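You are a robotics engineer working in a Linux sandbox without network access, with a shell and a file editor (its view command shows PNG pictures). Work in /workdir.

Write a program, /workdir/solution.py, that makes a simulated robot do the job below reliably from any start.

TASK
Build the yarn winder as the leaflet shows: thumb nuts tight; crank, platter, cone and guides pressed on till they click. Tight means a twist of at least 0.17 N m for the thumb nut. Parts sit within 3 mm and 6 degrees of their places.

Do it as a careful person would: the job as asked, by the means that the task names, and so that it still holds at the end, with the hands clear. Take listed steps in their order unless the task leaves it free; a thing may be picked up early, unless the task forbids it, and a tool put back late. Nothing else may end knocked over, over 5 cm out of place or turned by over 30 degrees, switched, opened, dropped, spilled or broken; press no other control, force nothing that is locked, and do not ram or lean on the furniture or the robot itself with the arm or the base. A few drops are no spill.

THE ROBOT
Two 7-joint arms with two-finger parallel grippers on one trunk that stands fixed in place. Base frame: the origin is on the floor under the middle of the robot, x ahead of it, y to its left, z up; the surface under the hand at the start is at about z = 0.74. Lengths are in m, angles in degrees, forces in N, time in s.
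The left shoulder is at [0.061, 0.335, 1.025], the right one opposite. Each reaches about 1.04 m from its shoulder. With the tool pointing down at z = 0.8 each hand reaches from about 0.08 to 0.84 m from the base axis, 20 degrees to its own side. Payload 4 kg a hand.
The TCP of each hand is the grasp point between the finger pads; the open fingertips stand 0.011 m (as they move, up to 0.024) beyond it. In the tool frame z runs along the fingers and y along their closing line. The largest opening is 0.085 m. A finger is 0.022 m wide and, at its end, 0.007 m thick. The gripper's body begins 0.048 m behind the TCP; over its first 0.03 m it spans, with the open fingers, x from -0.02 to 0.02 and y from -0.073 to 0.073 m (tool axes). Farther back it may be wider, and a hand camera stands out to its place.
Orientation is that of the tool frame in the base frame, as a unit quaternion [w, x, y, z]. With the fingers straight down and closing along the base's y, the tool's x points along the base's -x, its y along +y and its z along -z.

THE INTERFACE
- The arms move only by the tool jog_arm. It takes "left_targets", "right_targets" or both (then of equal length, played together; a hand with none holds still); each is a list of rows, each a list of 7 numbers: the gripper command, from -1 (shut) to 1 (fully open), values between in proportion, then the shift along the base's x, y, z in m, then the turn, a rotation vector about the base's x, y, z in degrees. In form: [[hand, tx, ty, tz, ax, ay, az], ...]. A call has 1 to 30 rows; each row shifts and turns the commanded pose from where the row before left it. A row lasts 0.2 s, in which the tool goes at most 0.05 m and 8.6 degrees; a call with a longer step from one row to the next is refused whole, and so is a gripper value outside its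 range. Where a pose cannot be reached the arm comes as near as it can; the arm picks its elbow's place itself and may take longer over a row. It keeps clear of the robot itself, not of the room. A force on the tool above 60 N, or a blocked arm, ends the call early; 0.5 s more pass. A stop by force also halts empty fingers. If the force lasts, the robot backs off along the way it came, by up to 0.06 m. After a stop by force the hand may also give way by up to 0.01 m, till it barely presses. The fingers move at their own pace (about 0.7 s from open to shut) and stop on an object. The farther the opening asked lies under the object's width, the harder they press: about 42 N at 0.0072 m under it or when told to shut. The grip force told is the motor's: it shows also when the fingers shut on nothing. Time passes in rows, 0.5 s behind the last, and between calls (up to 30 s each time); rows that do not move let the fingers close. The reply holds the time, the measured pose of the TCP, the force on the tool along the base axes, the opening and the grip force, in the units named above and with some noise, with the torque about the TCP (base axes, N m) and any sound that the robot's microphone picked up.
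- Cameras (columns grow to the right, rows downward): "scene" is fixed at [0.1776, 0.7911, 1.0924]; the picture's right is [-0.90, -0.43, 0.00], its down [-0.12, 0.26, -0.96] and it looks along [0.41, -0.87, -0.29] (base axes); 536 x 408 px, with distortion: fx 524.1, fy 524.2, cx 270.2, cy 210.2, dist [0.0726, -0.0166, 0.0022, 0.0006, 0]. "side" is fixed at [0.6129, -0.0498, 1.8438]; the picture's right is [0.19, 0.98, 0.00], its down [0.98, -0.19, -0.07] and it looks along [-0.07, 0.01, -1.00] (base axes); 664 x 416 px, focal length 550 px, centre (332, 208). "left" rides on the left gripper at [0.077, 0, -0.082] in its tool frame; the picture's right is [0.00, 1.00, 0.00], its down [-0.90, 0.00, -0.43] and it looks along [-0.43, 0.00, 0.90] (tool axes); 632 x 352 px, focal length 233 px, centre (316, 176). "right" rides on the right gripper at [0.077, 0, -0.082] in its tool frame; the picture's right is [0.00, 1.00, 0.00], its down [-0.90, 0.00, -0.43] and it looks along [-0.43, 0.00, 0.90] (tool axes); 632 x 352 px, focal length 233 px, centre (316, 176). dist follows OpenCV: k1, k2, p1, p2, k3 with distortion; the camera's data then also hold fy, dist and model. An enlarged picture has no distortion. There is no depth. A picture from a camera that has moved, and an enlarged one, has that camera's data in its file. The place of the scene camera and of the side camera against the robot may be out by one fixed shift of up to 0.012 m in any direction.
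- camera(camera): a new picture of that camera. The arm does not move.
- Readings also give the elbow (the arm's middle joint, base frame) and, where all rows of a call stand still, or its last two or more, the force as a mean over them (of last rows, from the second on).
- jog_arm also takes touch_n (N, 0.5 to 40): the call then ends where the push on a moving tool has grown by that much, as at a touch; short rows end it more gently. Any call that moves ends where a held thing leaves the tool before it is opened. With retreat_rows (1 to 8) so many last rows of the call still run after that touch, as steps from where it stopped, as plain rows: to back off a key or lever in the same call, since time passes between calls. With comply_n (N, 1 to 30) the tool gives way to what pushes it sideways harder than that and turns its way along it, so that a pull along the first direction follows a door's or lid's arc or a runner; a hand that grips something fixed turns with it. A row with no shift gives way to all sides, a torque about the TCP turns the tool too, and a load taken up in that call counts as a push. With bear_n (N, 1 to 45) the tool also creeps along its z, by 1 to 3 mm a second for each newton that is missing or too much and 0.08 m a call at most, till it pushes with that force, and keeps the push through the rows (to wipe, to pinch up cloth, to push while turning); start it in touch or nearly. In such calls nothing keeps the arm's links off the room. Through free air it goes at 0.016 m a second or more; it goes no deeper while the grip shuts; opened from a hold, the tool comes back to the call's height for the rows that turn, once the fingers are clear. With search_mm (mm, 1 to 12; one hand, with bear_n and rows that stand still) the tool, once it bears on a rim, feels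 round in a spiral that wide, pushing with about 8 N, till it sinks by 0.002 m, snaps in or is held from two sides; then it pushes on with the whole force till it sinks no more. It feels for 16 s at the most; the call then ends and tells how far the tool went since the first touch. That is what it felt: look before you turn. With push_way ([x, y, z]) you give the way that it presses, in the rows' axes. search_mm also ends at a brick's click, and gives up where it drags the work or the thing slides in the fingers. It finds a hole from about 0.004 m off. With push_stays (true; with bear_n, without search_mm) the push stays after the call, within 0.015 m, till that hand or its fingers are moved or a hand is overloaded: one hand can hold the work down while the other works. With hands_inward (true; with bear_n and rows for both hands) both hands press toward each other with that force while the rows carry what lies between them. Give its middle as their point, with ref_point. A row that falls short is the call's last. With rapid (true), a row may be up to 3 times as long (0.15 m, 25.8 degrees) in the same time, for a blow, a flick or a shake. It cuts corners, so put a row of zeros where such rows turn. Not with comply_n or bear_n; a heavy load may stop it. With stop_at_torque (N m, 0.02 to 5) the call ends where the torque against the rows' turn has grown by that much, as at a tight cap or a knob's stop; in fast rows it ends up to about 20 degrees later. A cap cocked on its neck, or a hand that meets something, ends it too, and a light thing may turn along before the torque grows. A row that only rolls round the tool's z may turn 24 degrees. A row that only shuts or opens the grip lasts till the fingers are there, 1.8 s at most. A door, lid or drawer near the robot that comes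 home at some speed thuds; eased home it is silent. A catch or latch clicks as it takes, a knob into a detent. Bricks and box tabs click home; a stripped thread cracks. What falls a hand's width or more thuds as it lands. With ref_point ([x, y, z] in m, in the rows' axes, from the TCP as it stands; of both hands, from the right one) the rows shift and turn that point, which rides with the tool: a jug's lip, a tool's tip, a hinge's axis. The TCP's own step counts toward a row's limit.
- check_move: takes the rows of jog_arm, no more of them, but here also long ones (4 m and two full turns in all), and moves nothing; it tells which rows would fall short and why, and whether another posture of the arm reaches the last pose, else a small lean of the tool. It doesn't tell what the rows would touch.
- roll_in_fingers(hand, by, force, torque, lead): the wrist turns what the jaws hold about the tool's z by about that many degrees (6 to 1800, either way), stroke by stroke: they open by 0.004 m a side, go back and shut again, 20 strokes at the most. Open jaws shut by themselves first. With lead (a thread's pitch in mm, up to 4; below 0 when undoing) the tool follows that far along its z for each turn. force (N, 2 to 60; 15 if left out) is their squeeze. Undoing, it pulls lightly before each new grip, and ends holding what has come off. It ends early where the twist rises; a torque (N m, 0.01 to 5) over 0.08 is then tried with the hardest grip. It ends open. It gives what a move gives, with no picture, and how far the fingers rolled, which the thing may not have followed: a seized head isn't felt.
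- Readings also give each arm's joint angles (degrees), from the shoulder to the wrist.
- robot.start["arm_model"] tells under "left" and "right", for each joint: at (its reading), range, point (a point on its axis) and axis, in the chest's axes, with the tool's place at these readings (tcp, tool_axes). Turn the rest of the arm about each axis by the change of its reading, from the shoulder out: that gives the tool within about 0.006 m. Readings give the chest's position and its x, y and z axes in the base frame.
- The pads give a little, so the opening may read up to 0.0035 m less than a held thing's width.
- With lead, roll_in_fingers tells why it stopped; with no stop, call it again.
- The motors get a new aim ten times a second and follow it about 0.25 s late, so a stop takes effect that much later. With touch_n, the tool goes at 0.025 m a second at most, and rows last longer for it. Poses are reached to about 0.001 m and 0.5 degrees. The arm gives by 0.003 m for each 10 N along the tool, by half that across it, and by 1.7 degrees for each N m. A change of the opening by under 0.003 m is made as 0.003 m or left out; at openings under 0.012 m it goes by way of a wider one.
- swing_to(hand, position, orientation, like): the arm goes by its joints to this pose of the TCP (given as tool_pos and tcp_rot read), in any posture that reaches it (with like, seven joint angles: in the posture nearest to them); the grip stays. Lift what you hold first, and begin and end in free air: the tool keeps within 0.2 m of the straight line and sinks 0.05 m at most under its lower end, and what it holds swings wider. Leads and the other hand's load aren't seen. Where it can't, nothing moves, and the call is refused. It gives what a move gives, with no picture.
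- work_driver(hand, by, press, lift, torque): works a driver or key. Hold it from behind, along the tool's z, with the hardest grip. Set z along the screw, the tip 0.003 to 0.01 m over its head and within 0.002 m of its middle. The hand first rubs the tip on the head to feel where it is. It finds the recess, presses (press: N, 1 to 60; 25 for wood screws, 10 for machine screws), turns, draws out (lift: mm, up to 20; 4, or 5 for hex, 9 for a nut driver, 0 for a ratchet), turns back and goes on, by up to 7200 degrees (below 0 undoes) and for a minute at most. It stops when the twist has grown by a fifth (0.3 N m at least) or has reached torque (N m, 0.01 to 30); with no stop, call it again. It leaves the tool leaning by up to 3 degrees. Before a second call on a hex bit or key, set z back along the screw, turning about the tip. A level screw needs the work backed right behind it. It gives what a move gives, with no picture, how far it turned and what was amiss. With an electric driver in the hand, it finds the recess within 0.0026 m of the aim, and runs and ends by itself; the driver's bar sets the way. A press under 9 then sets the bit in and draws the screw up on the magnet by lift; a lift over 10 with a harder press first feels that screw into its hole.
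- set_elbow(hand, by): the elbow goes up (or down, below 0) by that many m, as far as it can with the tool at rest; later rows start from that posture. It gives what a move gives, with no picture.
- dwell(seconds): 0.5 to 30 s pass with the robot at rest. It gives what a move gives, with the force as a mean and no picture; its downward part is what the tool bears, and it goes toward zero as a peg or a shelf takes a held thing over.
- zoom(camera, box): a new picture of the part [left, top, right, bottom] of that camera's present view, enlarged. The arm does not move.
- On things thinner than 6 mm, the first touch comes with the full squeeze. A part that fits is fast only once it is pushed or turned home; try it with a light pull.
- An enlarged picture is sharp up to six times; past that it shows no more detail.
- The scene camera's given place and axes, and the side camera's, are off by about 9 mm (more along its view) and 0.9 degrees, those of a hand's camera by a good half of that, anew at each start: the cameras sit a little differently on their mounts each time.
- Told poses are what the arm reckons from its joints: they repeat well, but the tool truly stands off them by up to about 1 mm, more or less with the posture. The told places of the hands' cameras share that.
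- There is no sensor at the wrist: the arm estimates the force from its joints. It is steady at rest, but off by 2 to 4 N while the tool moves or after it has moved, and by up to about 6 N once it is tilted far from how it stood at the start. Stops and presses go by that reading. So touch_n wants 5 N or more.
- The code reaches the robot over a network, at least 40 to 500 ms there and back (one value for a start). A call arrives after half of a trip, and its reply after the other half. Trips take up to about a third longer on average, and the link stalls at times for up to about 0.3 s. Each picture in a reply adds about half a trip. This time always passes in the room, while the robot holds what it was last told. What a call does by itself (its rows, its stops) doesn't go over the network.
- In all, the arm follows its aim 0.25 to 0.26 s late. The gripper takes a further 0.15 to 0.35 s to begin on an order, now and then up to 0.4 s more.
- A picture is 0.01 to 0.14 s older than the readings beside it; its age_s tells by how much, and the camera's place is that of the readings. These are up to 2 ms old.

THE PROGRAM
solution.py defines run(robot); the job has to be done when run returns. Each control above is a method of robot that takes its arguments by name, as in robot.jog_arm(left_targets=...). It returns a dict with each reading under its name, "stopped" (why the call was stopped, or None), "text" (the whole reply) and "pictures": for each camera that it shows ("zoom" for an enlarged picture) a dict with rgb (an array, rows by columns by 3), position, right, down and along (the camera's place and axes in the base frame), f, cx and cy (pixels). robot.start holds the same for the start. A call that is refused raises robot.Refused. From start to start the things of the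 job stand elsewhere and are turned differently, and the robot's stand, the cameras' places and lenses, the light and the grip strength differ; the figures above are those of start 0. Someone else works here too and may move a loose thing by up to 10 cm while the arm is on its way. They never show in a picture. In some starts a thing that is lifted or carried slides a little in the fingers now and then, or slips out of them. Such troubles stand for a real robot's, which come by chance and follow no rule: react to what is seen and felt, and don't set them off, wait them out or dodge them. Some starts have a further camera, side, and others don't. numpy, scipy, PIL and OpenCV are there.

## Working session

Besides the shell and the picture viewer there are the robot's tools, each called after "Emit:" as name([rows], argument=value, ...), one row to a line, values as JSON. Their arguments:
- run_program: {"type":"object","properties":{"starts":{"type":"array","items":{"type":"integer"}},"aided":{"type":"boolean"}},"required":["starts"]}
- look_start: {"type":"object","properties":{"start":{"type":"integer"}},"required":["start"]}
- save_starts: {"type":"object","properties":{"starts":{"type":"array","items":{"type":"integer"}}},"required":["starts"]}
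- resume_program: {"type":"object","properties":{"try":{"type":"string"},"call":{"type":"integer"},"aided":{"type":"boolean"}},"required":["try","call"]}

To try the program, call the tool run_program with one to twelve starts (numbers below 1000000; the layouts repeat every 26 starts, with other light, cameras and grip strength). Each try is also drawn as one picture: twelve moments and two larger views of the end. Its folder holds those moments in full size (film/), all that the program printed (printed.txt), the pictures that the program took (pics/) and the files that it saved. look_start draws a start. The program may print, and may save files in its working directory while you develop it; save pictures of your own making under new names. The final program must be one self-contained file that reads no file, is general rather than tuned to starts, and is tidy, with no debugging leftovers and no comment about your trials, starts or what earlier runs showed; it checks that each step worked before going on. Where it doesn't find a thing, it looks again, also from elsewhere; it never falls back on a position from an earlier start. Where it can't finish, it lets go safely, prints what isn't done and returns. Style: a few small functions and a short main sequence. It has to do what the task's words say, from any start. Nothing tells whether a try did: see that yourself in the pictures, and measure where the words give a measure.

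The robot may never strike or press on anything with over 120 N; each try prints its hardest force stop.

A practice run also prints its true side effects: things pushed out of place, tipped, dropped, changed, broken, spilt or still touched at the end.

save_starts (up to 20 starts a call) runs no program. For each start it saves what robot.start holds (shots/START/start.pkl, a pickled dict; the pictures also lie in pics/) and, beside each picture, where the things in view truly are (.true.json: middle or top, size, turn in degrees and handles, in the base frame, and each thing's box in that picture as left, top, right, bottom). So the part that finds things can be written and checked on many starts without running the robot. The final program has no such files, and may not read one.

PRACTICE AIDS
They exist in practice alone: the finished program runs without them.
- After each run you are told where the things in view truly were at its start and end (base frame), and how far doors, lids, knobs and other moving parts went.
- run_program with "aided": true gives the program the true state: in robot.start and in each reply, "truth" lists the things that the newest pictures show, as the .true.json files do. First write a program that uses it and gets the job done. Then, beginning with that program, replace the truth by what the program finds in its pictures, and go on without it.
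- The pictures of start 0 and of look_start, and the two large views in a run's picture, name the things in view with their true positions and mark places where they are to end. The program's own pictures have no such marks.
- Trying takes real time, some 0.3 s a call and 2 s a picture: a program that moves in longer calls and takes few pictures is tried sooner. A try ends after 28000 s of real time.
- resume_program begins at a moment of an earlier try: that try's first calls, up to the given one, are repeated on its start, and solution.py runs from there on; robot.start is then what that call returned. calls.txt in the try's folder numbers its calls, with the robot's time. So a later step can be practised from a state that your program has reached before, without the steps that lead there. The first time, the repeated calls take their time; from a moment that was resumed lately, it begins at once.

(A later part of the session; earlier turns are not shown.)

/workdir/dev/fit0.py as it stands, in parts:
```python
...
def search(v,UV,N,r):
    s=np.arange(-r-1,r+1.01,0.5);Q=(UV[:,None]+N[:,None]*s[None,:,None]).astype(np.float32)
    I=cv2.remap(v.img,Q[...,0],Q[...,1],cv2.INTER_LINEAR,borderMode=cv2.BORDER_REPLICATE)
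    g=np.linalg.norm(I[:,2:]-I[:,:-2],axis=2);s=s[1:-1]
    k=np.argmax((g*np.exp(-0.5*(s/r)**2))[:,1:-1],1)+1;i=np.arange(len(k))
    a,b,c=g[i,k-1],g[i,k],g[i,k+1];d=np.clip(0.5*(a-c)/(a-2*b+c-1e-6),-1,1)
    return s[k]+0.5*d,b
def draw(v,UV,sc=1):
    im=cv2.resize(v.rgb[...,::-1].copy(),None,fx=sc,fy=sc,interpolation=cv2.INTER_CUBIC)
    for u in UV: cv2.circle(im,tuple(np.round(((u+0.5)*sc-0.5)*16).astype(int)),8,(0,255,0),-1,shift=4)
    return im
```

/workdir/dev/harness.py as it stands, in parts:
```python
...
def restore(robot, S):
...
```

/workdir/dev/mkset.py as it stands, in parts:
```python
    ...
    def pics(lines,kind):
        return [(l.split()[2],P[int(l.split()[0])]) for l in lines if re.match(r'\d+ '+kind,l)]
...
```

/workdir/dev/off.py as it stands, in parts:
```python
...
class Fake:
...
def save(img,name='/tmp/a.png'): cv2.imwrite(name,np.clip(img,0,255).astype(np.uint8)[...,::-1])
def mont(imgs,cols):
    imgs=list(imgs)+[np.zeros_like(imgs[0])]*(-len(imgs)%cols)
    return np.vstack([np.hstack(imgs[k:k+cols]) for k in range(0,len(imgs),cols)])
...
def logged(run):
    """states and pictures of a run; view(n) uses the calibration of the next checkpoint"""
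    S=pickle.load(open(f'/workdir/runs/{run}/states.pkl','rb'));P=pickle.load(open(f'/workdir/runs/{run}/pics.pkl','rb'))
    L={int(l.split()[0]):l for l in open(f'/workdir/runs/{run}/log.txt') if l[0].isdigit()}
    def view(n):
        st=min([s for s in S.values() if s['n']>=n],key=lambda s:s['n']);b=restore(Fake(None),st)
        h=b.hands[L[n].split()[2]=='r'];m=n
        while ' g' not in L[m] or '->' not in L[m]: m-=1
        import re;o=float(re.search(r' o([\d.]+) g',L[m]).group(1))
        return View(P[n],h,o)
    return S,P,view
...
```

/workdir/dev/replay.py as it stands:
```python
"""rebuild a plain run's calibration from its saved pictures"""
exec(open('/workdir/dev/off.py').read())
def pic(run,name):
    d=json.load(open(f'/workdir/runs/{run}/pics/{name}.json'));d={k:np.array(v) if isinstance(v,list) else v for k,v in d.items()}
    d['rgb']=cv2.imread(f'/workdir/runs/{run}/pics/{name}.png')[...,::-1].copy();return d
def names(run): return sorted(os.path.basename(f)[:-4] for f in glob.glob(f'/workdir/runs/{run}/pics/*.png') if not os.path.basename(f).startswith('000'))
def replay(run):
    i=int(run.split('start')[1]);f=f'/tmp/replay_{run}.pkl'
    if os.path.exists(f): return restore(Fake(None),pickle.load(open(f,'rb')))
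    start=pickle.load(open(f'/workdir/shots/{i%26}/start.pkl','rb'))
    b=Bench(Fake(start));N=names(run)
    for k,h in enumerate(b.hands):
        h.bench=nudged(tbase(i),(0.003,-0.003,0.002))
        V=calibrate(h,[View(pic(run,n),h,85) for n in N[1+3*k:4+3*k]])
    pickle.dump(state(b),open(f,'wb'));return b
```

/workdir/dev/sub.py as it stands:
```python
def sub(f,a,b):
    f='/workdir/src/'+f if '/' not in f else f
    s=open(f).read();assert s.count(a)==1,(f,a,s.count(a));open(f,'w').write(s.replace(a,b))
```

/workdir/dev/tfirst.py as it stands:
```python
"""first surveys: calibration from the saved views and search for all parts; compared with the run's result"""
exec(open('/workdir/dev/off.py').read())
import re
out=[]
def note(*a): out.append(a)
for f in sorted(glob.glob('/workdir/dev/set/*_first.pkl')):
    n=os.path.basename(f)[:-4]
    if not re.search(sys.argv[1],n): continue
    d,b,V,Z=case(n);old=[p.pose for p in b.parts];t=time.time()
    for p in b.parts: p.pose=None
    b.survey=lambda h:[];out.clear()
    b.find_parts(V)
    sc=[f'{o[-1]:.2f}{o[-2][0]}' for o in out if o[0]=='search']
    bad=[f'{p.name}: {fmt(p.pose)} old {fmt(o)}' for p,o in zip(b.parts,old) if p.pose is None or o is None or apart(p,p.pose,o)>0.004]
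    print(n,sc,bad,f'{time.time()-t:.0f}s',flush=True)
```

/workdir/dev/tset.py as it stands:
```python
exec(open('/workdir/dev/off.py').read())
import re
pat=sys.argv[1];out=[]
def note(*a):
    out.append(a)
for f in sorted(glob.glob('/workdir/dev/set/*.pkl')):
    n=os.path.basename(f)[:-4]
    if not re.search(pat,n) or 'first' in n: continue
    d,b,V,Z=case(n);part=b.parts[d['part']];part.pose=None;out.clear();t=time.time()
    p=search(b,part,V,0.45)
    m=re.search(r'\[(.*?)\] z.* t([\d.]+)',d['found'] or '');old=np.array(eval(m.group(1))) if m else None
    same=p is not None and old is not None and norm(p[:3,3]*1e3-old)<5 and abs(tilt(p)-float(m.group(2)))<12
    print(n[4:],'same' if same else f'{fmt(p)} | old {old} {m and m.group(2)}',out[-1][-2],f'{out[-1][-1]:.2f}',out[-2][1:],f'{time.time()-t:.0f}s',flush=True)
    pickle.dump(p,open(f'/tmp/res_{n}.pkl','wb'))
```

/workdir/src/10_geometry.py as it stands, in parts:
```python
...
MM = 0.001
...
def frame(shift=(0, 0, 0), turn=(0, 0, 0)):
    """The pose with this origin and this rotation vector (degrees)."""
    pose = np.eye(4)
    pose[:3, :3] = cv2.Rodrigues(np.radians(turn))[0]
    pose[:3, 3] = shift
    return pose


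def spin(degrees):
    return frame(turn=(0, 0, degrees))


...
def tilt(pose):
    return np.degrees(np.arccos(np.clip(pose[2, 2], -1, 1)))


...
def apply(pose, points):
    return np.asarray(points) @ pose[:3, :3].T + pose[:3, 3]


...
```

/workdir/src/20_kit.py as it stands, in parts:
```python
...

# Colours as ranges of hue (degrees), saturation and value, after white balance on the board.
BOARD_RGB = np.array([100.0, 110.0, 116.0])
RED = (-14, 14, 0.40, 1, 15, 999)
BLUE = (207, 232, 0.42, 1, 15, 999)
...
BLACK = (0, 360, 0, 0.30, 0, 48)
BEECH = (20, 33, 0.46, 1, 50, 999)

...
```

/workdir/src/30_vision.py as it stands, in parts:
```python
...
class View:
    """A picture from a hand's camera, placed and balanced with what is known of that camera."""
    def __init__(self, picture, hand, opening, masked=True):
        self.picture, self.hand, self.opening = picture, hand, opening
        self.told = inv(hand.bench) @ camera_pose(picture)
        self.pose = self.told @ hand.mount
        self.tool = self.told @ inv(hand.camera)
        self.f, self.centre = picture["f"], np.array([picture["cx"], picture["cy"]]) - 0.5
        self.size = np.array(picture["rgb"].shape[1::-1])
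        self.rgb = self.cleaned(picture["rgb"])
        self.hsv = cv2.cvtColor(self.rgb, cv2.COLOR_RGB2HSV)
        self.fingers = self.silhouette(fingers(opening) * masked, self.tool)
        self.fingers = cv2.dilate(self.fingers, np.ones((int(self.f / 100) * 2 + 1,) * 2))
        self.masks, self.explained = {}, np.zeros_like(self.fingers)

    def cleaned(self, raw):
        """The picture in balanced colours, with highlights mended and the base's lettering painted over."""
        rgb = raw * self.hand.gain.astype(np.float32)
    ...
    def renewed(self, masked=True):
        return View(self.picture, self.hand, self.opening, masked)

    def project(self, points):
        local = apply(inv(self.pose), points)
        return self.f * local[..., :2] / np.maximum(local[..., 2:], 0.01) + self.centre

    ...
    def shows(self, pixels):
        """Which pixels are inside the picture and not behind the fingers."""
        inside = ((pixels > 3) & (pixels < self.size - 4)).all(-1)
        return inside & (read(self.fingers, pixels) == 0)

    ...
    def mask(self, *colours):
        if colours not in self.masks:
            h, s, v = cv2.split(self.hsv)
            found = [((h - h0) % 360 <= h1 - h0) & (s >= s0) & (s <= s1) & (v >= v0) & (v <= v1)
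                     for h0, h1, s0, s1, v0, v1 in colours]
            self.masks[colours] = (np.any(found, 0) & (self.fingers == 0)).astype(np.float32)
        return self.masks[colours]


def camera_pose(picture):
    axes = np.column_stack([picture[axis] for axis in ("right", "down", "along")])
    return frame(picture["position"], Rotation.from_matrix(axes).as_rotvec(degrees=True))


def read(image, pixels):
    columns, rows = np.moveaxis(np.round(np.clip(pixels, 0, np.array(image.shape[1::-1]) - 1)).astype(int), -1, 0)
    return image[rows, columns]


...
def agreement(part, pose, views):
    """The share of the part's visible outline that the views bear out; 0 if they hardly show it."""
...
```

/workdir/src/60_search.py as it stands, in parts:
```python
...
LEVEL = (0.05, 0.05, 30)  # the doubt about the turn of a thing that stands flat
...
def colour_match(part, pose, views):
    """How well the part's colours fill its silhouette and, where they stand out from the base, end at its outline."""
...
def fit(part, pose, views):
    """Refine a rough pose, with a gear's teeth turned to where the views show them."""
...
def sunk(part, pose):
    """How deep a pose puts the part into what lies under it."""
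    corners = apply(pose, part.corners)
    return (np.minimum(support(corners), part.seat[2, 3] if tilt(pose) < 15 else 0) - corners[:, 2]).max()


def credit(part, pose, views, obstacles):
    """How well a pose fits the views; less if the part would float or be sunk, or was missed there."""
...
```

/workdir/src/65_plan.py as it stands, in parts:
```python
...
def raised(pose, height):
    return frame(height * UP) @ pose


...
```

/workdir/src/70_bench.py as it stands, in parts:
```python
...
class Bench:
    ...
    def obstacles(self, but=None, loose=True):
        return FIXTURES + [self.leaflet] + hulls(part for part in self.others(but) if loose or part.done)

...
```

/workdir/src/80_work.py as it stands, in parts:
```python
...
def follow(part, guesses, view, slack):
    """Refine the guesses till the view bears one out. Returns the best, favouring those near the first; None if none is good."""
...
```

```bash
cd /workdir && cat > /tmp/t3.py <<'E'
exec(open('/workdir/dev/replay.py').read())
for run in ['025_start44','025_start45','025_start46','025_start49']:
    N=names(run)
    for a,c in zip(N,N[1:]):
        if 'zoom' in a and int(c[:3])==int(a[:3])+1:
            Z,W=pic(run,a),pic(run,c)
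            R=camera_pose(W)[:3,:3].T@camera_pose(Z)[:3,:3]
            uv=np.dstack(np.meshgrid(np.arange(0,632,4),np.arange(0,352,4))).reshape(-1,2)
            d=np.c_[(uv-(Z['cx'],Z['cy']))/Z['f'],np.ones(len(uv))]@R.T;px=W['f']*d[:,:2]/d[:,2:]+(W['cx'],W['cy'])
            z,w=read(Z['rgb'],uv).astype(float),read(W['rgb'],px).astype(float)
            r=[np.median((z[:,1]/w[:,1])[(w[:,1]>lo)&(w[:,1]<hi)]) if ((w[:,1]>lo)&(w[:,1]<hi)).sum()>50 else np.nan for lo,hi in ((15,50),(50,100),(100,140),(140,180))]
            print(run[-2:],a,f"x{Z['f']/W['f']:.1f}",px.mean(0).round(),'ratio',np.round(r,2),'wide-in-box mean',w.mean().round(),'p90',np.percentile(w,90),'zoom mean',z.mean().round(),'p90',np.percentile(z,90),'wide mean',W['rgb'].mean().round())
E
python3 /tmp/t3.py
```

```text
44 084_zoom x2.5 [312. 211.] ratio [1.21 1.14 1.08 1.07] wide-in-box mean 135.0 p90 217.0 zoom mean 144.0 p90 226.0 wide mean 128.0
44 118_zoom x2.0 [311. 210.] ratio [1.33 1.19 1.17 1.15] wide-in-box mean 116.0 p90 212.0 zoom mean 134.0 p90 236.0 wide mean 119.0
44 151_zoom x1.6 [320. 212.] ratio [1.32 1.24 1.22 1.2 ] wide-in-box mean 110.0 p90 205.0 zoom mean 132.0 p90 243.0 wide mean 126.0
44 184_zoom x1.0 [314. 174.] ratio [1.27 1.23 1.21 1.19] wide-in-box mean 108.0 p90 180.0 zoom mean 129.0 p90 212.0 wide mean 108.0
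44 238_zoom x3.6 [312. 214.] ratio [1.2  1.08 1.05 1.04] wide-in-box mean 126.0 p90 220.0 zoom mean 132.0 p90 225.0 wide mean 132.0
44 297_zoom x3.6 [320. 215.] ratio [1.32 1.17 1.16 1.15] wide-in-box mean 105.0 p90 201.0 zoom mean 123.0 p90 231.0 wide mean 120.0
44 378_zoom x1.7 [363. 242.] ratio [1.18 1.1  1.09 1.08] wide-in-box mean 116.0 p90 204.0 zoom mean 125.0 p90 219.0 wide mean 152.0
44 426_zoom x2.2 [312. 210.] ratio [1.19 1.11 1.1  1.08] wide-in-box mean 128.0 p90 214.0 zoom mean 138.0 p90 226.0 wide mean 121.0
44 460_zoom x1.4 [320. 225.] ratio [1.3  1.25 1.24 1.22] wide-in-box mean 115.0 p90 188.0 zoom mean 140.0 p90 229.0 wide mean 138.0
44 497_zoom x1.7 [312. 197.] ratio [1.17 1.13 1.13 1.11] wide-in-box mean 101.0 p90 165.0 zoom mean 113.0 p90 183.0 wide mean 107.0
44 528_zoom x1.8 [319. 198.] ratio [1.38 1.3  1.29 1.27] wide-in-box mean 116.0 p90 191.0 zoom mean 147.0 p90 239.0 wide mean 115.0
45 085_zoom x2.8 [311. 209.] ratio [1.29 1.24 1.16 1.15] wide-in-box mean 130.0 p90 211.0 zoom mean 149.0 p90 233.0 wide mean 119.0
45 118_zoom x2.3 [311. 209.] ratio [1.21 1.12 1.06 1.05] wide-in-box mean 129.0 p90 225.0 zoom mean 135.0 p90 229.0 wide mean 121.0
45 151_zoom x1.6 [315. 210.] ratio [1.3  1.26 1.25 1.21] wide-in-box mean 127.0 p90 234.0 zoom mean 150.0 p90 255.0 wide mean 143.0
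45 182_zoom x1.0 [314. 174.] ratio [1.25 1.2  1.19 1.16] wide-in-box mean 137.0 p90 219.0 zoom mean 158.0 p90 239.0 wide mean 137.0
45 263_zoom x3.9 [311. 212.] ratio [1.53 1.33 1.3  1.29] wide-in-box mean 114.0 p90 197.0 zoom mean 147.0 p90 245.0 wide mean 114.0
45 313_zoom x3.5 [315. 214.] ratio [1.42 1.24 1.22 1.22] wide-in-box mean 118.0 p90 214.0 zoom mean 143.0 p90 253.0 wide mean 135.0
46 085_zoom x2.5 [320. 207.] ratio [1.6  1.44 1.38 1.34] wide-in-box mean 114.0 p90 174.0 zoom mean 156.0 p90 232.0 wide mean 110.0
46 117_zoom x2.1 [320. 211.] ratio [1.48 1.3  1.3  1.26] wide-in-box mean 108.0 p90 181.0 zoom mean 138.0 p90 229.0 wide mean 113.0
46 151_zoom x1.7 [325. 219.] ratio [1.84 1.59 1.57 1.52] wide-in-box mean 91.0 p90 166.0 zoom mean 141.0 p90 252.0 wide mean 102.0
46 179_zoom x1.0 [314. 174.] ratio [1.57 1.44 1.41 1.39] wide-in-box mean 111.0 p90 168.0 zoom mean 155.0 p90 231.0 wide mean 110.0
46 235_zoom x3.5 [320. 214.] ratio [1.62 1.41 1.35 1.32] wide-in-box mean 97.0 p90 177.0 zoom mean 131.0 p90 233.0 wide mean 97.0
46 286_zoom x3.7 [325. 223.] ratio [1.88 1.58 1.54 1.48] wide-in-box mean 90.0 p90 157.0 zoom mean 139.0 p90 238.0 wide mean 102.0
46 338_zoom x1.6 [326. 237.] ratio [1.26 1.21 1.19 1.16] wide-in-box mean 95.0 p90 172.0 zoom mean 113.0 p90 199.0 wide mean 102.0
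46 381_zoom x2.2 [320. 209.] ratio [1.52 1.36 1.35 1.32] wide-in-box mean 104.0 p90 172.0 zoom mean 140.0 p90 226.0 wide mean 101.0
46 411_zoom x1.7 [324. 213.] ratio [1.32 1.23 1.22 1.19] wide-in-box mean 107.0 p90 182.0 zoom mean 128.0 p90 214.0 wide mean 104.0
46 440_zoom x1.7 [318. 185.] ratio [1.42 1.35 1.32 1.29] wide-in-box mean 92.0 p90 162.0 zoom mean 123.0 p90 210.0 wide mean 94.0
46 472_zoom x1.8 [323. 195.] ratio [1.63 1.49 1.44 1.42] wide-in-box mean 103.0 p90 162.0 zoom mean 150.0 p90 230.0 wide mean 96.0
46 566_zoom x1.5 [324. 231.] ratio [1.45 1.42 1.39 1.35] wide-in-box mean 99.0 p90 168.0 zoom mean 137.0 p90 226.0 wide mean 117.0
49 083_zoom x2.6 [320. 211.] ratio [1.31 1.23 1.14 1.11] wide-in-box mean 144.0 p90 227.0 zoom mean 160.0 p90 241.0 wide mean 136.0
49 116_zoom x2.2 [320. 214.] ratio [1.24 1.15 1.14 1.1 ] wide-in-box mean 144.0 p90 245.0 zoom mean 157.0 p90 255.0 wide mean 147.0
49 149_zoom x1.8 [307. 210.] ratio [1.32 1.24 1.23 1.2 ] wide-in-box mean 127.0 p90 230.0 zoom mean 150.0 p90 254.0 wide mean 140.0
49 176_zoom x1.0 [314. 174.] ratio [1.16 1.12 1.12 1.12] wide-in-box mean 142.0 p90 225.0 zoom mean 159.0 p90 251.0 wide mean 141.0
49 209_zoom x3.7 [320. 214.] ratio [1.23 1.05 1.02 0.99] wide-in-box mean 138.0 p90 232.0 zoom mean 142.0 p90 235.0 wide mean 136.0
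49 262_zoom x3.9 [308. 216.] ratio [1.3  1.18 1.13 1.11] wide-in-box mean 119.0 p90 213.0 zoom mean 135.0 p90 236.0 wide mean 138.0
49 311_zoom x1.6 [305. 210.] ratio [1.1  1.03 1.03 1.02] wide-in-box mean 143.0 p90 233.0 zoom mean 146.0 p90 237.0 wide mean 152.0
49 355_zoom x2.3 [320. 212.] ratio [1.18 1.11 1.08 1.06] wide-in-box mean 127.0 p90 214.0 zoom mean 136.0 p90 227.0 wide mean 118.0
49 390_zoom x1.7 [319. 180.] ratio [1.47 1.34 1.3  1.28] wide-in-box mean 129.0 p90 211.0 zoom mean 163.0 p90 253.0 wide mean 141.0
49 419_zoom x1.8 [318. 188.] ratio [1.31 1.19 1.19 1.15] wide-in-box mean 120.0 p90 203.0 zoom mean 140.0 p90 229.0 wide mean 119.0
49 460_zoom x1.9 [308. 187.] ratio [1.41 1.3  1.27 1.24] wide-in-box mean 143.0 p90 225.0 zoom mean 174.0 p90 255.0 wide mean 132.0/tmp/t3.py:11: RuntimeWarning: divide by zero encountered in divide
  r=[np.median((z[:,1]/w[:,1])[(w[:,1]>lo)&(w[:,1]<hi)]) if ((w[:,1]>lo)&(w[:,1]<hi)).sum()>50 else np.nan for lo,hi in ((15,50),(50,100),(100,140),(140,180))]
/tmp/t3.py:11: RuntimeWarning: invalid value encountered in divide
  r=[np.median((z[:,1]/w[:,1])[(w[:,1]>lo)&(w[:,1]<hi)]) if ((w[:,1]>lo)&(w[:,1]<hi)).sum()>50 else np.nan for lo,hi in ((15,50),(50,100),(100,140),(140,180))]
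```

```bash
cd /workdir && python3 - <<'E'
import glob,re,collections,numpy as np
S=collections.defaultdict(list)
for f in sorted(glob.glob('runs/0*/log.txt')):
    if int(f[5:8])<16: continue
    L=open(f).read().split('\n');lastpic=None
    for l in L:
        m=re.match(r'\d+ (zoom|camera)',l)
        if m: lastpic=m.group(1)
        m=re.match(r'\s+# search (.*?) (\[.*?\]|None).* (hint|stands|any) ([\d.]+)',l)
        if m and lastpic=='zoom' and m.group(2)!='None': S[m.group(1).split()[-1] if 'gear' not in m.group(1) else m.group(1)].append((float(m.group(4)),f[5:-8],m.group(2)))
for k,v in S.items():
    v.sort();print(k,len(v),np.percentile([x[0] for x in v],[5,25,50]).round(2));[print('    ',x) for x in v[:5]]
E
ls runs/022_start38/pics | head -30; ls shots | tr '\n' ' '
```

```text
idler gear 22 [0.81 0.85 0.86]
     (0.77, '023_start3', '[23.0, 19.4, 0.5]')
     (0.81, '023_start6', '[36.2, 37.5, -0.2]')
     (0.84, '020_start14', '[112.9, 209.5, -17.3]')
     (0.85, '020_start3', '[167.3, 310.8, -16.2]')
     (0.85, '023_start22', '[181.5, 424.7, -16.1]')
small gear 20 [0.83 0.84 0.86]
     (0.82, '020_start25', '[-100.0, 342.8, -16.1]')
     (0.83, '023_start25', '[-100.0, 342.9, -16.7]')
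     (0.83, '023_start25', '[-16.4, 174.4, -16.1]')
     (0.84, '020_start14', '[-111.7, 328.4, -16.9]')
     (0.84, '020_start23', '[-67.7, 220.1, -15.7]')
large gear 20 [0.8  0.82 0.84]
     (0.8, '020_start3', '[-111.2, -219.5, -16.1]')
     (0.8, '023_start9', '[52.5, -95.9, -0.9]')
     (0.81, '023_start22', '[-121.9, -304.5, -18.9]')
     (0.81, '023_start25', '[0.2, -69.4, 16.2]')
     (0.81, '023_start6', '[-77.6, -179.8, -16.9]')
gear plate 47 [0.62 0.68 1.05]
     (0.58, '020_start23', '[-44.0, -22.2, 15.1]')
     (0.61, '020_start23', '[81.4, -7.5, -21.4]')
     (0.62, '020_start23', '[-43.5, -79.5, 9.3]')
     (0.62, '020_start23', '[-45.2, -73.8, 9.9]')
     (0.63, '020_start23', '[-41.6, 18.8, 11.1]')
nut 50 [0.76 0.8  0.86]
     (0.69, '020_start22', '[14.1, -202.4, -3.2]')
     (0.75, '020_start22', '[188.5, 236.1, -5.0]')
     (0.76, '020_start6', '[8.8, 237.6, -3.8]')
     (0.76, '023_start6', '[28.8, 438.9, -23.4]')
     (0.77, '020_start22', '[188.2, 236.1, -5.1]')
crank 23 [0.58 0.68 0.74]
     (0.56, '020_start3', '[-50.2, -403.7, -6.2]')
     (0.57, '020_start13', '[-83.6, -364.6, -6.5]')
     (0.64, '020_start13', '[-64.3, -267.4, -6.9]')
     (0.64, '020_start14', '[-49.7, -230.4, -6.4]')
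     (0.65, '023_start25', '[-115.6, -165.5, -5.7]')
platter 23 [0.69 0.76 0.78]
     (0.68, '020_start7', '[-10.1, 155.6, -14.5]')
     (0.69, '023_start25', '[-47.2, 309.4, -16.6]')
     (0.71, '020_start13', '[1.4, 47.7, 47.3]')
     (0.71, '020_start23', '[6.1, 103.1, 9.6]')
     (0.75, '020_start14', '[2.3, 273.4, -16.6]')
cone 22 [0.75 0.78 0.87]
     (0.64, '023_start6', '[-229.6, 21.9, -10.0]')
     (0.75, '023_start13', '[27.6, -182.4, 0.5]')
     (0.76, '020_start25', '[0.9, 35.7, 60.6]')
     (0.77, '023_start25', '[-13.7, -187.6, 5.2]')
     (0.77, '023_start3', '[181.6, -34.4, 4.5]')
guide 193 [0.52 0.61 0.78]
     (0.5, '020_start3', '[-15.1, -127.3, 29.7]')
     (0.5, '024_start25', '[60.4, 96.3, 4.6]')
     (0.51, '020_start23', '[-14.5, -127.2, 26.5]')
     (0.51, '020_start3', '[-15.5, -19.3, 22.2]')
     (0.51, '020_start6', '[15.8, -115.9, 36.4]')
0 1 10 11 12 13 14 15 16 17 18 19 2 20 21 22 23 24 25 3 4 5 6 7 8 9 ls: cannot access 'runs/022_start38/pics': No such file or directory
```

```bash
cd /workdir && cat dev/sub.py; cat dev/tclose.py; python3 - <<'E'
exec(open('/workdir/dev/sub.py').read())
sub('30_vision','''        self.masks, self.explained = {}, np.zeros_like(self.fingers)
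''','''        self.masks, self.explained = {}, np.zeros_like(self.fingers)
        board = self.hsv[..., 2][self.within(*SLATE)]
        self.exposure = max(np.median(board) / BOARD_RGB.max(), 1) if board.size > self.size.prod() / 20 else 1.5
''') if False else None
E
```

```text
def sub(f,a,b):
    f='/workdir/src/'+f if '/' not in f else f
    s=open(f).read();assert s.count(a)==1,(f,a,s.count(a));open(f,'w').write(s.replace(a,b))
exec(open('/workdir/dev/off.py').read())
import re
out=[]
def note(*a): out.append(a)
for f in sorted(glob.glob('/workdir/dev/set/*.pkl')):
    n=os.path.basename(f)[:-4]
    if not re.search(sys.argv[1],n) or 'first' in n: continue
    d,b,V,Z=case(n);part=b.parts[d['part']];w=part.pose=pickle.load(open(f'/tmp/res_{n}.pkl','rb'))
    if w is None or len(Z)<2 or len(showing(apply(w,part.marks),Z))<2: continue
    if len(sys.argv)>2: w=part.pose=w@part.twin if part.twin is not None else nudged(w,(0.004,-0.004,0.003),(10,-10,10))
    t=time.time();p=search(b,part,Z,0.55)
    w=pickle.load(open(f'/tmp/res_{n}.pkl','rb'))
    print(n[9:],'ok' if p is not None and apart(part,p,w)<0.004 else f'{fmt(p)} | wide {fmt(w)}',out[-1][-2],f'{out[-1][-1]:.2f}',f'{time.time()-t:.0f}s',flush=True)
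```

```bash
cd /workdir && python3 - <<'E'
exec(open('/workdir/dev/sub.py').read())
sub('30_vision.py','''        self.masks, self.explained = {}, np.zeros_like(self.fingers)
''','''        self.masks, self.explained, self.exposure = {}, np.zeros_like(self.fingers), 1
        board = self.hsv[..., 2][self.mask(SLATE) > 0]
        self.exposure = max(np.median(board) / BOARD_RGB.max(), 1) if len(board) > self.size.prod() / 20 else 1.5
''')
sub('30_vision.py','(v >= v0) & (v <= v1)\n','(v >= v0) & (v <= v1 * self.exposure)\n')
sub('20_kit.py','''RED = (-14''','''SLATE = (185, 215, 0.09, 0.2, 60, 999)
RED = (-14''')
sub('20_kit.py','''# Colours as ranges of hue (degrees), saturation and value, after white balance on the board.
''','''# Colours as ranges of hue (degrees), saturation and value, after white balance on the board.
# The upper limit of the value grows with a picture's exposure, which is higher in enlarged ones.
''')
E
cat > /tmp/t4.py <<'E'
exec(open('/workdir/dev/replay.py').read())
import re
def report(tag,b,part,p,Z):
    out=[]
    for ex in (1,None):
        Y=[z.renewed() for z in Z]
        if ex:
            for z in Y: z.exposure=1;z.masks={}
        q=fit(part,p,Y);out.append(f'agree {agreement(part,q,Y):.2f} col {colour_match(part,q,Y):.2f} credit {credit(part,q,Y,b.obstacles(but=part)):.2f}')
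    fills=[[read(z.mask(*c),z.project(apply(q,m))).mean().round(2) for c,m in part.patches] for z in Y]
    kn=np.vstack([read(z.hsv,z.project(apply(q,0.8*(part.patches[1][1]-part.patches[1][1].mean(0))+part.patches[1][1].mean(0)))) for z in Y])
    print(tag,[round(float(z.exposure),2) for z in Y],' -> '.join(out),np.array(fills).tolist().__repr__()[:0],np.round(np.array(fills,float),2).tolist(),'knob h',np.percentile(kn[:,0],[10,50,90]).round(),'s',np.percentile(kn[:,1],[10,50,90]).round(2),flush=True)
run='025_start45';b=replay(run);h=b.hands[1];part=b.parts[6]
p=frame((-0.1341,-0.2093,-0.0065))@spin(11)@frame(turn=(90,0,0))
for pair in (['358_zoom','361_zoom'],['395_zoom','398_zoom']): report('45',b,part,p,[View(pic(run,n),h,85) for n in pair])
for f in sorted(glob.glob('runs/02[03]*/log.txt')):
    run=f[5:-8]
    if not os.path.exists(f'runs/{run}/pics.pkl'): continue
    S,P,view=logged(run);L=open(f).read().split('\n');zs=[]
    for l in L:
        m=re.match(r'(\d+) (zoom|camera)',l)
        if m: zs.append((int(m.group(1)),m.group(2)))
        m=re.match(r'\s+# search crank \[(.*?)\] z\[(.*?)\] t([\d.]+) h(\S+)',l)
        if m and zs[-1][1]=='zoom':
            xyz=np.array(eval(m.group(1)))*MM;zx,zy=eval(m.group(2));t,hd=float(m.group(3)),float(m.group(4))
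            z=np.array([np.sin(np.radians(zx)),np.sin(np.radians(zy)),np.cos(np.radians(t))]);x=np.array([np.cos(np.radians(hd)),np.sin(np.radians(hd)),0]);x-=z*(x@z);x/=norm(x)
            p=np.eye(4);p[:3,:3]=np.c_[x,np.cross(z,x),z/norm(z)];p[:3,3]=xyz
            st=min([s for s in S.values() if s['n']>=zs[-1][0]],key=lambda s:s['n']);b=restore(Fake(None),st)
            report(run,b,b.parts[6],p,[view(n) for n,_ in zs[-2:]])
E
python3 /tmp/t4.py
```

```text
45 [1.49, 1.44] agree 0.89 col 0.28 credit 0.46 -> agree 0.85 col 0.52 credit 0.60  [[0.74, 0.27], [0.73, 0.29]] knob h [33. 36. 49.] s [0.32 0.47 0.56]
45 [1.55, 1.44] agree 0.92 col 0.31 credit 0.55 -> agree 0.89 col 0.54 credit 0.71  [[0.71, 0.24], [0.7, 0.21]] knob h [33. 38. 52.] s [0.31 0.46 0.55]
023_start13 [1.53, 1.44] agree 0.87 col 0.51 credit 0.65 -> agree 0.84 col 0.74 credit 0.77  [[0.93, 0.41], [0.88, 0.41]] knob h [31. 32. 34.] s [0.43 0.51 0.57]
023_start22 [1.38, 1.27] agree 0.87 col 0.68 credit 0.80 -> agree 0.84 col 0.87 credit 0.81  [[0.86, 0.68], [0.85, 0.71]] knob h [30. 31. 32.] s [0.48 0.53 0.56]
023_start22 [1.19, 1.24] agree 0.85 col 0.68 credit 0.76 -> agree 0.81 col 0.87 credit 0.74  [[0.92, 0.65], [0.87, 0.73]] knob h [30. 31. 32.] s [0.48 0.53 0.55]
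023_start25 [1.24, 1.23] agree 0.79 col 0.61 credit 0.68 -> agree 0.80 col 0.79 credit 0.76  [[0.88, 0.58], [0.89, 0.53]] knob h [31. 32. 33.] s [0.48 0.54 0.59]
023_start3 [1.28, 1.3] agree 0.85 col 0.58 credit 0.69 -> agree 0.82 col 0.77 credit 0.75  [[0.92, 0.44], [0.87, 0.45]] knob h [31. 32. 33.] s [0.44 0.51 0.56]
023_start3 [1.31, 1.33] agree 0.77 col 0.63 credit 0.67 -> agree 0.84 col 0.82 credit 0.81  [[0.91, 0.5], [0.94, 0.6]] knob h [30. 32. 33.] s [0.46 0.51 0.56]
023_start6 [1.24, 1.3] agree 0.90 col 0.59 credit 0.74 -> agree 0.87 col 0.76 credit 0.80  [[0.82, 0.49], [0.73, 0.48]] knob h [30. 32. 34.] s [0.46 0.53 0.6 ]
023_start9 [1.23, 1.09] agree 0.87 col 0.69 credit 0.77 -> agree 0.87 col 0.79 credit 0.81  [[0.69, 0.62], [0.78, 0.7]] knob h [30. 31. 32.] s [0.47 0.53 0.58]
```

```bash
cd /workdir && cat > /tmp/t5.py <<'E'
exec(open('/workdir/dev/replay.py').read())
G=MM*np.array(list(product(range(-280,-130,4),range(-400,400,4),[-26])))
for run in ['025_start44','025_start45','025_start46','025_start48','025_start49']:
    b=replay(run);X=[]
    for n in names(run)[1:13]:
        v=View(pic(run,n),b.hands['right' in n],85);px=v.project(G);X.append(read(v.hsv,px[v.shows(px)]))
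    X=np.vstack(X);h,s,_=X.T
    print(run,np.percentile(X,[5,50,95],axis=0).round(2).tolist(),[(((h>20)&(h<a)&(s>c)).mean()).round(3) for a,c in ((33,.46),(35,.46),(37,.46),(37,.42))])
E
python3 /tmp/t5.py
```

```text
025_start44 [[34.3, 0.29, 173.49], [36.04, 0.34, 200.25], [38.61, 0.41, 224.0]] [np.float64(0.0), np.float64(0.001), np.float64(0.001), np.float64(0.009)]
025_start45 [[35.12, 0.26, 154.11], [38.36, 0.33, 195.04], [41.98, 0.4, 215.67]] [np.float64(0.0), np.float64(0.0), np.float64(0.001), np.float64(0.003)]
025_start46 [[35.08, 0.32, 165.91], [36.47, 0.37, 196.06], [37.99, 0.43, 223.84]] [np.float64(0.0), np.float64(0.0), np.float64(0.0), np.float64(0.071)]
025_start48 [[34.17, 0.31, 117.33], [35.38, 0.36, 190.66], [36.56, 0.42, 212.13]] [np.float64(0.001), np.float64(0.001), np.float64(0.002), np.float64(0.045)]
025_start49 [[34.4, 0.26, 159.41], [36.3, 0.33, 190.99], [40.94, 0.4, 211.69]] [np.float64(0.0), np.float64(0.0), np.float64(0.0), np.float64(0.004)]
```

```bash
cd /workdir && sed -i 's/^BEECH = (20, 33, 0.46/BEECH = (20, 36, 0.46/' src/20_kit.py && python3 /tmp/t4.py | cut -c1-130; ls dev/set | grep -c first; ls dev/set | grep crank | tr '\n' ' '; (timeout 500 python3 dev/tset.py crank > /tmp/o1.txt 2>&1 &) ; timeout 500 python3 dev/tfirst.py '019_|020_' ; cat /tmp/o1.txt
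```

```text
45 [1.49, 1.44] agree 0.90 col 0.42 credit 0.59 -> agree 0.89 col 0.66 credit 0.74  [[0.74, 0.44], [0.73, 0.42]] knob h [33. 36. 4
45 [1.55, 1.44] agree 0.93 col 0.42 credit 0.65 -> agree 0.94 col 0.64 credit 0.80  [[0.71, 0.37], [0.69, 0.34]] knob h [33. 38. 5
023_start13 [1.53, 1.44] agree 0.88 col 0.60 credit 0.72 -> agree 0.84 col 0.84 credit 0.78  [[0.93, 0.51], [0.88, 0.6]] knob h [3
023_start22 [1.38, 1.27] agree 0.88 col 0.68 credit 0.80 -> agree 0.85 col 0.87 credit 0.82  [[0.86, 0.67], [0.85, 0.71]] knob h [
023_start22 [1.19, 1.24] agree 0.85 col 0.67 credit 0.75 -> agree 0.83 col 0.87 credit 0.75  [[0.92, 0.65], [0.87, 0.74]] knob h [
023_start25 [1.24, 1.23] agree 0.79 col 0.69 credit 0.73 -> agree 0.80 col 0.87 credit 0.76  [[0.88, 0.67], [0.89, 0.69]] knob h [
023_start3 [1.28, 1.3] agree 0.85 col 0.65 credit 0.73 -> agree 0.82 col 0.85 credit 0.76  [[0.92, 0.51], [0.87, 0.6]] knob h [31.
023_start3 [1.31, 1.33] agree 0.77 col 0.65 credit 0.68 -> agree 0.84 col 0.84 credit 0.81  [[0.91, 0.57], [0.94, 0.72]] knob h [3
023_start6 [1.24, 1.3] agree 0.90 col 0.69 credit 0.80 -> agree 0.88 col 0.85 credit 0.80  [[0.82, 0.7], [0.73, 0.56]] knob h [30.
023_start9 [1.23, 1.09] agree 0.88 col 0.70 credit 0.77 -> agree 0.87 col 0.80 credit 0.80  [[0.69, 0.63], [0.78, 0.71]] knob h [3
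24
019_start16_crank1.pkl 019_start17_crank1.pkl 019_start18_crank1.pkl 019_start18_crank2.pkl 019_start19_crank1.pkl 019_start20_crank1.pkl 019_start21_crank1.pkl 020_start13_crank1.pkl 020_start14_crank1.pkl 020_start23_crank1.pkl 020_start25_crank1.pkl 020_start3_crank1.pkl 020_start6_crank1.pkl 020_start7_crank1.pkl 019_start16_first ['1.01s', '0.90s', '0.89a', '1.06s', '1.03s', '1.01s', '0.92s', '0.91s', '0.97s', '0.87s', '0.83s'] [] 266s
start16_crank1 same stands 0.83 (420, 13) 5s
start17_crank1 [-49.0, -48.5, 28.3] z[-11.0, 0.3] t169.0 h-133.7 | old None None any 0.45 (852, 10) 139s
start18_crank1 same any 0.76 (1061, 9) 117s
start18_crank2 [-25.7, -272.1, 11.7] z[-5.3, -24.8] t154.6 h-101.6 | old [ -24.8 -270.     4.9] 148.8 any 0.61 (2213, 14) 146s
start19_crank1 [-14.1, -94.3, 55.7] z[-28.5, -61.3] t93.2 h134.8 | old None None any 0.75 (219, 6) 68s
start20_crank1 same stands 0.79 (2973, 15) 6s
```

```bash
cd /workdir && ps aux | grep -c "dev/t" ; cat /tmp/o1.txt; diff -r src dev/bak/src_v9; uptime; free -m
```

```text
1
start16_crank1 same stands 0.83 (420, 13) 5s
start17_crank1 [-49.0, -48.5, 28.3] z[-11.0, 0.3] t169.0 h-133.7 | old None None any 0.45 (852, 10) 139s
start18_crank1 same any 0.76 (1061, 9) 117s
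start18_crank2 [-25.7, -272.1, 11.7] z[-5.3, -24.8] t154.6 h-101.6 | old [ -24.8 -270.     4.9] 148.8 any 0.61 (2213, 14) 146s
start19_crank1 [-14.1, -94.3, 55.7] z[-28.5, -61.3] t93.2 h134.8 | old None None any 0.75 (219, 6) 68s
start20_crank1 same stands 0.79 (2973, 15) 6s
diff -r src/20_kit.py dev/bak/src_v9/20_kit.py
4d3
< # The upper limit of the value grows with a picture's exposure, which is higher in enlarged ones.
6d4
< SLATE = (185, 215, 0.09, 0.2, 60, 999)
18c16
< BEECH = (20, 36, 0.46, 1, 50, 999)
---
> BEECH = (20, 33, 0.46, 1, 50, 999)
diff -r src/30_vision.py dev/bak/src_v9/30_vision.py
17,19c17
<         self.masks, self.explained, self.exposure = {}, np.zeros_like(self.fingers), 1
<         board = self.hsv[..., 2][self.mask(SLATE) > 0]
<         self.exposure = max(np.median(board) / BOARD_RGB.max(), 1) if len(board) > self.size.prod() / 20 else 1.5
---
>         self.masks, self.explained = {}, np.zeros_like(self.fingers)
68c66
<             found = [((h - h0) % 360 <= h1 - h0) & (s >= s0) & (s <= s1) & (v >= v0) & (v <= v1 * self.exposure)
---
>             found = [((h - h0) % 360 <= h1 - h0) & (s >= s0) & (s <= s1) & (v >= v0) & (v <= v1)
 11:45:29 up  5:01,  0 users,  load average: 0.03, 0.53, 0.92
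               total        used        free      shared  buff/cache   available
Mem:            3984         264        3801          13          85        3720
Swap:              0           0           0
```

```bash
cd /workdir && export OMP_NUM_THREADS=1 OPENBLAS_NUM_THREADS=1; (timeout 560 python3 dev/tfirst.py '020_' > /tmp/o1.txt 2>&1 &) ; timeout 560 python3 dev/tfirst.py '019_start(1[789]|2)' ; cat /tmp/o1.txt
```

```text
019_start17_first ['0.97a', '0.85s', '0.92a', '1.06s', '1.04s', '0.98s', '0.80s', '0.93s', '0.96s', '0.88s', '0.82s'] ['near yarn guide: [94.4, -374.9, -16.2] z[-0.0, -0.0] t0.0 h4.7 old None'] 180s
019_start18_first ['0.96s', '0.86a', '0.57a', '1.05s', '1.00s', '0.96s', '0.73a', '0.86s', '0.97s', '0.87s', '0.85s'] [] 273s
020_start13_first ['1.00s', '0.87s', '0.90s', '1.05s', '1.04s', '1.01s', '0.75s', '0.93s', '0.97s', '0.90s', '0.83s'] [] 88s
020_start14_first ['1.04s', '0.85s', '0.88a', '1.05s', '1.04s', '0.75a', '0.83s', '0.96s', '1.00s', '0.87s', '0.82s'] [] 127s
020_start22_first ['1.01s', '0.91s', '0.86a', '1.05s', '1.03s', '1.01s', '0.88s', '0.97s', '0.95s', '0.89s', '0.84s'] [] 161s
020_start23_first ['1.01s', '0.90s', '0.94s', '1.06s', '1.05s', '0.81s', '0.76s', '0.99s', '0.95s', '0.88s', '0.84s'] [] 130s
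```

```bash
cd /workdir && export OMP_NUM_THREADS=1 OPENBLAS_NUM_THREADS=1; sed 's#/workdir/src/#/workdir/dev/bak/src_v9/#' dev/off.py > /tmp/off9.py; sed 's#/workdir/dev/off.py#/tmp/off9.py#' dev/tfirst.py > /tmp/tfirst9.py; (timeout 560 python3 /tmp/tfirst9.py '020_start(13|14|23)' > /tmp/o1.txt 2>&1 &) ; timeout 560 python3 /tmp/tfirst9.py '019_start18' ; sleep 60; cat /tmp/o1.txt
```

```text
019_start18_first ['0.96s', '0.86a', '0.57a', '1.05s', '1.00s', '0.96s', '0.71a', '0.86s', '0.97s', '0.87s', '0.85s'] [] 300s
020_start13_first ['1.00s', '0.87s', '0.90s', '1.05s', '1.04s', '1.01s', '0.70a', '0.93s', '0.97s', '0.90s', '0.83s'] [] 256s
```

```bash
cd /workdir && cp -r src dev/bak/src_v10 && ls runs/025_start46/pics | grep png | tr '\n' ' '; echo; grep -B8 "another hold" runs/024_start*/log.txt | grep -E "# (search|plan|confirm|follow|SETBACK)" | cut -c1-190 | head -70
```

```text
000_left.png 000_right.png 000_scene.png 000_side.png 008_left.png 011_left.png 015_left.png 019_left.png 027_right.png 031_right.png 035_right.png 039_right.png 043_right.png 047_right.png 052_left.png 056_left.png 060_left.png 064_zoom.png 068_zoom.png 072_zoom.png 079_zoom.png 085_zoom.png 086_left.png 093_zoom.png 098_zoom.png 101_zoom.png 105_zoom.png 112_zoom.png 117_zoom.png 118_left.png 125_zoom.png 131_zoom.png 134_zoom.png 138_zoom.png 144_zoom.png 151_zoom.png 152_right.png 159_zoom.png 162_zoom.png 166_zoom.png 169_zoom.png 176_zoom.png 179_zoom.png 180_right.png 187_zoom.png 192_zoom.png 195_zoom.png 199_zoom.png 204_zoom.png 207_zoom.png 211_zoom.png 216_zoom.png 219_zoom.png 223_zoom.png 229_zoom.png 235_zoom.png 236_left.png 242_zoom.png 263_zoom.png 268_zoom.png 272_zoom.png 275_zoom.png 281_zoom.png 286_zoom.png 287_right.png 294_zoom.png 315_zoom.png 318_zoom.png 321_zoom.png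 327_zoom.png 333_zoom.png 338_zoom.png 339_right.png 345_zoom.png 348_zoom.png 359_zoom.png 365_zoom.png 368_zoom.png 371_zoom.png 377_zoom.png 381_zoom.png 382_left.png 391_zoom.png 396_zoom.png 399_zoom.png 402_zoom.png 408_zoom.png 411_zoom.png 412_right.png 420_zoom.png 425_zoom.png 428_zoom.png 431_zoom.png 437_zoom.png 440_zoom.png 441_left.png 448_zoom.png 454_zoom.png 457_zoom.png 460_zoom.png 466_zoom.png 472_zoom.png 473_right.png 547_zoom.png 550_zoom.png 554_zoom.png 560_zoom.png 566_zoom.png 567_right.png 580_zoom.png 591_zoom.png 
runs/024_start22/log.txt-   # search far yarn guide [22.6, 265.5, -14.8] z[-11.9, -77.3] t85.8 h-17.1 stands 0.82
runs/024_start22/log.txt-   # plan far yarn guide direct left 16 [-0.0, -20.4, 102.9] z[0.0, 50.0] t130.0 h-90.0 2.98
runs/024_start22/log.txt-   # confirm [22.6, 265.5, -12.8] z[-11.9, -77.3] t85.8 h168.8
runs/024_start22/log.txt-   # follow far yarn guide [22.4, 266.0, -14.9] z[-11.7, -78.1] t87.6 h168.7 0.9
runs/024_start22/log.txt:   # SETBACK the far yarn guide needs another hold
runs/024_start25/log.txt-   # search far yarn guide [32.9, 272.0, -14.9] z[28.0, 61.7] t86.4 h148.9 any 0.7
runs/024_start25/log.txt-   # plan far yarn guide direct left 8 [0.0, 22.6, 66.2] z[-0.0, -80.0] t100.0 h-90.0 4.62
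runs/024_start25/log.txt-   # confirm [32.9, 272.0, -12.9] z[28.0, 61.7] t86.4 h152.3
runs/024_start25/log.txt-   # follow far yarn guide [31.9, 271.6, -20.9] z[28.2, 61.1] t84.1 h152.1 0.77
runs/024_start25/log.txt:   # SETBACK the far yarn guide needs another hold
runs/024_start25/log.txt-   # search far yarn guide [32.9, 272.2, -14.4] z[28.2, 61.7] t87.1 h140.1 any 0.58
runs/024_start25/log.txt-   # plan far yarn guide direct left 8 [-0.0, -22.5, 70.5] z[0.0, 70.0] t110.0 h-90.0 4.48
runs/024_start25/log.txt-   # confirm [32.9, 272.2, -12.4] z[28.2, 61.7] t87.1 h-28.3
runs/024_start25/log.txt-   # follow far yarn guide [34.1, 273.8, -27.1] z[27.5, 60.9] t81.1 h-28.2 0.73
runs/024_start25/log.txt:   # SETBACK the far yarn guide needs another hold
runs/024_start25/log.txt-   # search far yarn guide [33.3, 272.0, -14.5] z[27.9, 61.9] t87.0 h-28.7 any 0.55
runs/024_start25/log.txt-   # plan far yarn guide direct left 8 [0.0, 21.6, 66.1] z[-0.0, -80.0] t100.0 h-90.0 4.08
runs/024_start25/log.txt-   # confirm [33.3, 272.0, -12.5] z[27.9, 61.9] t87.0 h152.1
runs/024_start25/log.txt-   # follow far yarn guide [31.3, 269.6, -16.9] z[28.1, 61.8] t87.9 h152.0 0.77
runs/024_start25/log.txt:   # SETBACK the far yarn guide needs another hold
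runs/024_start25/log.txt-   # plan far yarn guide direct left 16 [-0.0, -20.4, 102.9] z[0.0, 50.0] t130.0 h-90.0 2.98
runs/024_start25/log.txt-   # confirm [6.1, 4.7, 16.9] z[28.4, 61.1] t94.8 h-28.5
runs/024_start25/log.txt-   # follow far yarn guide [9.9, 0.7, 9.9] z[28.4, 61.0] t95.2 h-28.5 0.43
runs/024_start25/log.txt:   # SETBACK the far yarn guide needs another hold
runs/024_start25/log.txt-   # search near yarn guide [89.5, -230.4, -14.6] z[86.7, -1.7] t87.2 h-87.4 any 0.7
runs/024_start25/log.txt-   # plan near yarn guide stopover right 8 [0.0, 22.0, 62.3] z[-0.0, -90.0] t90.0 h-90.0 4.08
runs/024_start25/log.txt-   # confirm [89.5, -230.4, -12.6] z[86.7, -1.7] t87.2 h88.1
runs/024_start25/log.txt-   # follow near yarn guide [87.0, -231.2, -15.6] z[87.8, -1.9] t88.7 h88.1 0.6
runs/024_start25/log.txt:   # SETBACK the near yarn guide needs another hold
runs/024_start25/log.txt-   # search near yarn guide [89.8, -230.7, -17.7] z[85.2, -1.6] t85.5 h90.7 any 0.54
runs/024_start25/log.txt-   # plan near yarn guide stopover right 8 [0.0, 22.0, 66.2] z[-0.0, -90.0] t90.0 h-90.0 4.48
runs/024_start25/log.txt-   # confirm [89.8, -230.7, -15.7] z[85.2, -1.6] t85.5 h88.1
runs/024_start25/log.txt-   # follow near yarn guide [88.7, -231.9, -22.8] z[83.3, -1.4] t83.4 h88.1 0.72
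runs/024_start25/log.txt:   # SETBACK the near yarn guide needs another hold
runs/024_start25/log.txt-   # search near yarn guide [88.9, -230.5, -13.4] z[86.6, -1.7] t87.1 h-80.4 any 0.63
runs/024_start25/log.txt-   # plan near yarn guide stopover right 8 [-0.0, -21.1, 66.7] z[0.0, 80.0] t80.0 h90.0 3.63
runs/024_start25/log.txt-   # confirm [88.9, -230.5, -12.0] z[86.6, -1.7] t87.1 h-91.7
runs/024_start25/log.txt-   # follow near yarn guide [90.1, -229.3, -16.9] z[85.4, -1.8] t85.7 h-91.7 0.81
runs/024_start25/log.txt:   # SETBACK the near yarn guide needs another hold
runs/024_start25/log.txt-   # search near yarn guide [89.1, -230.5, -13.7] z[86.7, -1.7] t87.2 h87.7 any 0.54
runs/024_start25/log.txt-   # plan near yarn guide stopover right 8 [0.0, 22.0, 62.3] z[-0.0, -90.0] t90.0 h-90.0 4.08
runs/024_start25/log.txt-   # confirm [89.1, -230.5, -12.0] z[86.7, -1.7] t87.2 h88.5
runs/024_start25/log.txt-   # follow near yarn guide [86.3, -231.0, -16.3] z[88.7, -1.2] t89.7 h88.8 0.57
runs/024_start25/log.txt:   # SETBACK the near yarn guide needs another hold
runs/024_start9/log.txt-   # plan far yarn guide direct left 16 [-0.0, -18.9, 106.4] z[0.0, 40.0] t140.0 h-90.0 2.62
runs/024_start9/log.txt-   # confirm [29.0, 192.7, -12.0] z[-28.6, 61.2] t86.9 h28.8
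runs/024_start9/log.txt-   # follow far yarn guide [29.3, 192.1, -15.4] z[-28.6, 61.3] t87.5 h28.8 0.92
runs/024_start9/log.txt:   # SETBACK the far yarn guide needs another hold
runs/024_start9/log.txt-   # search far yarn guide [29.0, 192.8, -14.4] z[-28.7, 61.1] t86.4 h28.3 hint 0.76
runs/024_start9/log.txt-   # plan far yarn guide direct left 16 [0.0, 20.9, 108.6] z[-0.0, -50.0] t130.0 h-90.0 3.47
runs/024_start9/log.txt-   # confirm [29.0, 192.8, -12.4] z[-28.7, 61.1] t86.4 h-150.8
runs/024_start9/log.txt-   # follow far yarn guide [30.2, 190.1, -14.0] z[-28.6, 61.2] t87.0 h-151.0 0.89
runs/024_start9/log.txt:   # SETBACK the far yarn guide needs another hold
```

```bash
cd /workdir && cat > /tmp/t6.py <<'E'
exec(open('/workdir/dev/replay.py').read())
def note(*a): print('  ',*[fmt(x) if isinstance(x,np.ndarray) and x.shape==(4,4) else x for x in a])
run='025_start46';b=replay(run);h=b.hands[0];part=b.parts[4];ims=[]
part.pose=frame((0.073,0.442,-0.026))
for a,c,d in ((192,195,199),(204,207,211),(216,219,223)):
    Z=[View(pic(run,f'{n}_zoom'),h,85) for n in (a,c)];p=search(b,part,Z,0.5);part.pose=p
    v=View(pic(run,f'{d}_zoom'),h,85);p0=raised(p,np.clip(sunk(part,p),0,2*MM))
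    q=follow(part,[p0],v,(5,LEVEL if tilt(p)<1 else 5));follow(part,[p0],v,((5,5,0.2),LEVEL if tilt(p)<1 else (.3,.3,5)))
    ims+=[draw(z,[(part,p)]) for z in Z[:1]]+[draw(v,[(part,q)])]
save(mont(ims,2))
E
python3 /tmp/t6.py
```

```text
   search left thumb nut [72.7, 441.0, -26.3] z[-2.5, 16.2] t16.4 h5.0 hint 0.8578846759596305
   follow left thumb nut [71.4, 434.2, -26.0] z[0.3, 35.2] t35.2 h1.6 0.8246389732762326
   follow left thumb nut [72.0, 441.4, -23.6] z[-0.5, 17.8] t17.8 h-1.6 0.941765979305114
   search left thumb nut [73.2, 441.1, -25.1] z[-5.3, 15.3] t16.3 h4.9 hint 0.8782446694374084
   follow left thumb nut [67.7, 440.5, -28.4] z[12.3, 12.1] t17.4 h-0.9 0.7128515931182501
   follow left thumb nut [72.5, 441.3, -23.9] z[-0.4, 16.9] t16.9 h-12.5 0.9411719604868329
   search left thumb nut [72.5, 441.2, -25.7] z[-1.6, 15.2] t15.3 h5.6 hint 0.8734141302108764
   follow left thumb nut [72.6, 440.3, -24.3] z[-1.6, 18.2] t18.2 h6.8 0.8980032794515262
   follow left thumb nut [72.6, 440.6, -24.5] z[-1.5, 16.6] t16.7 h4.6 0.8991983338529023
```

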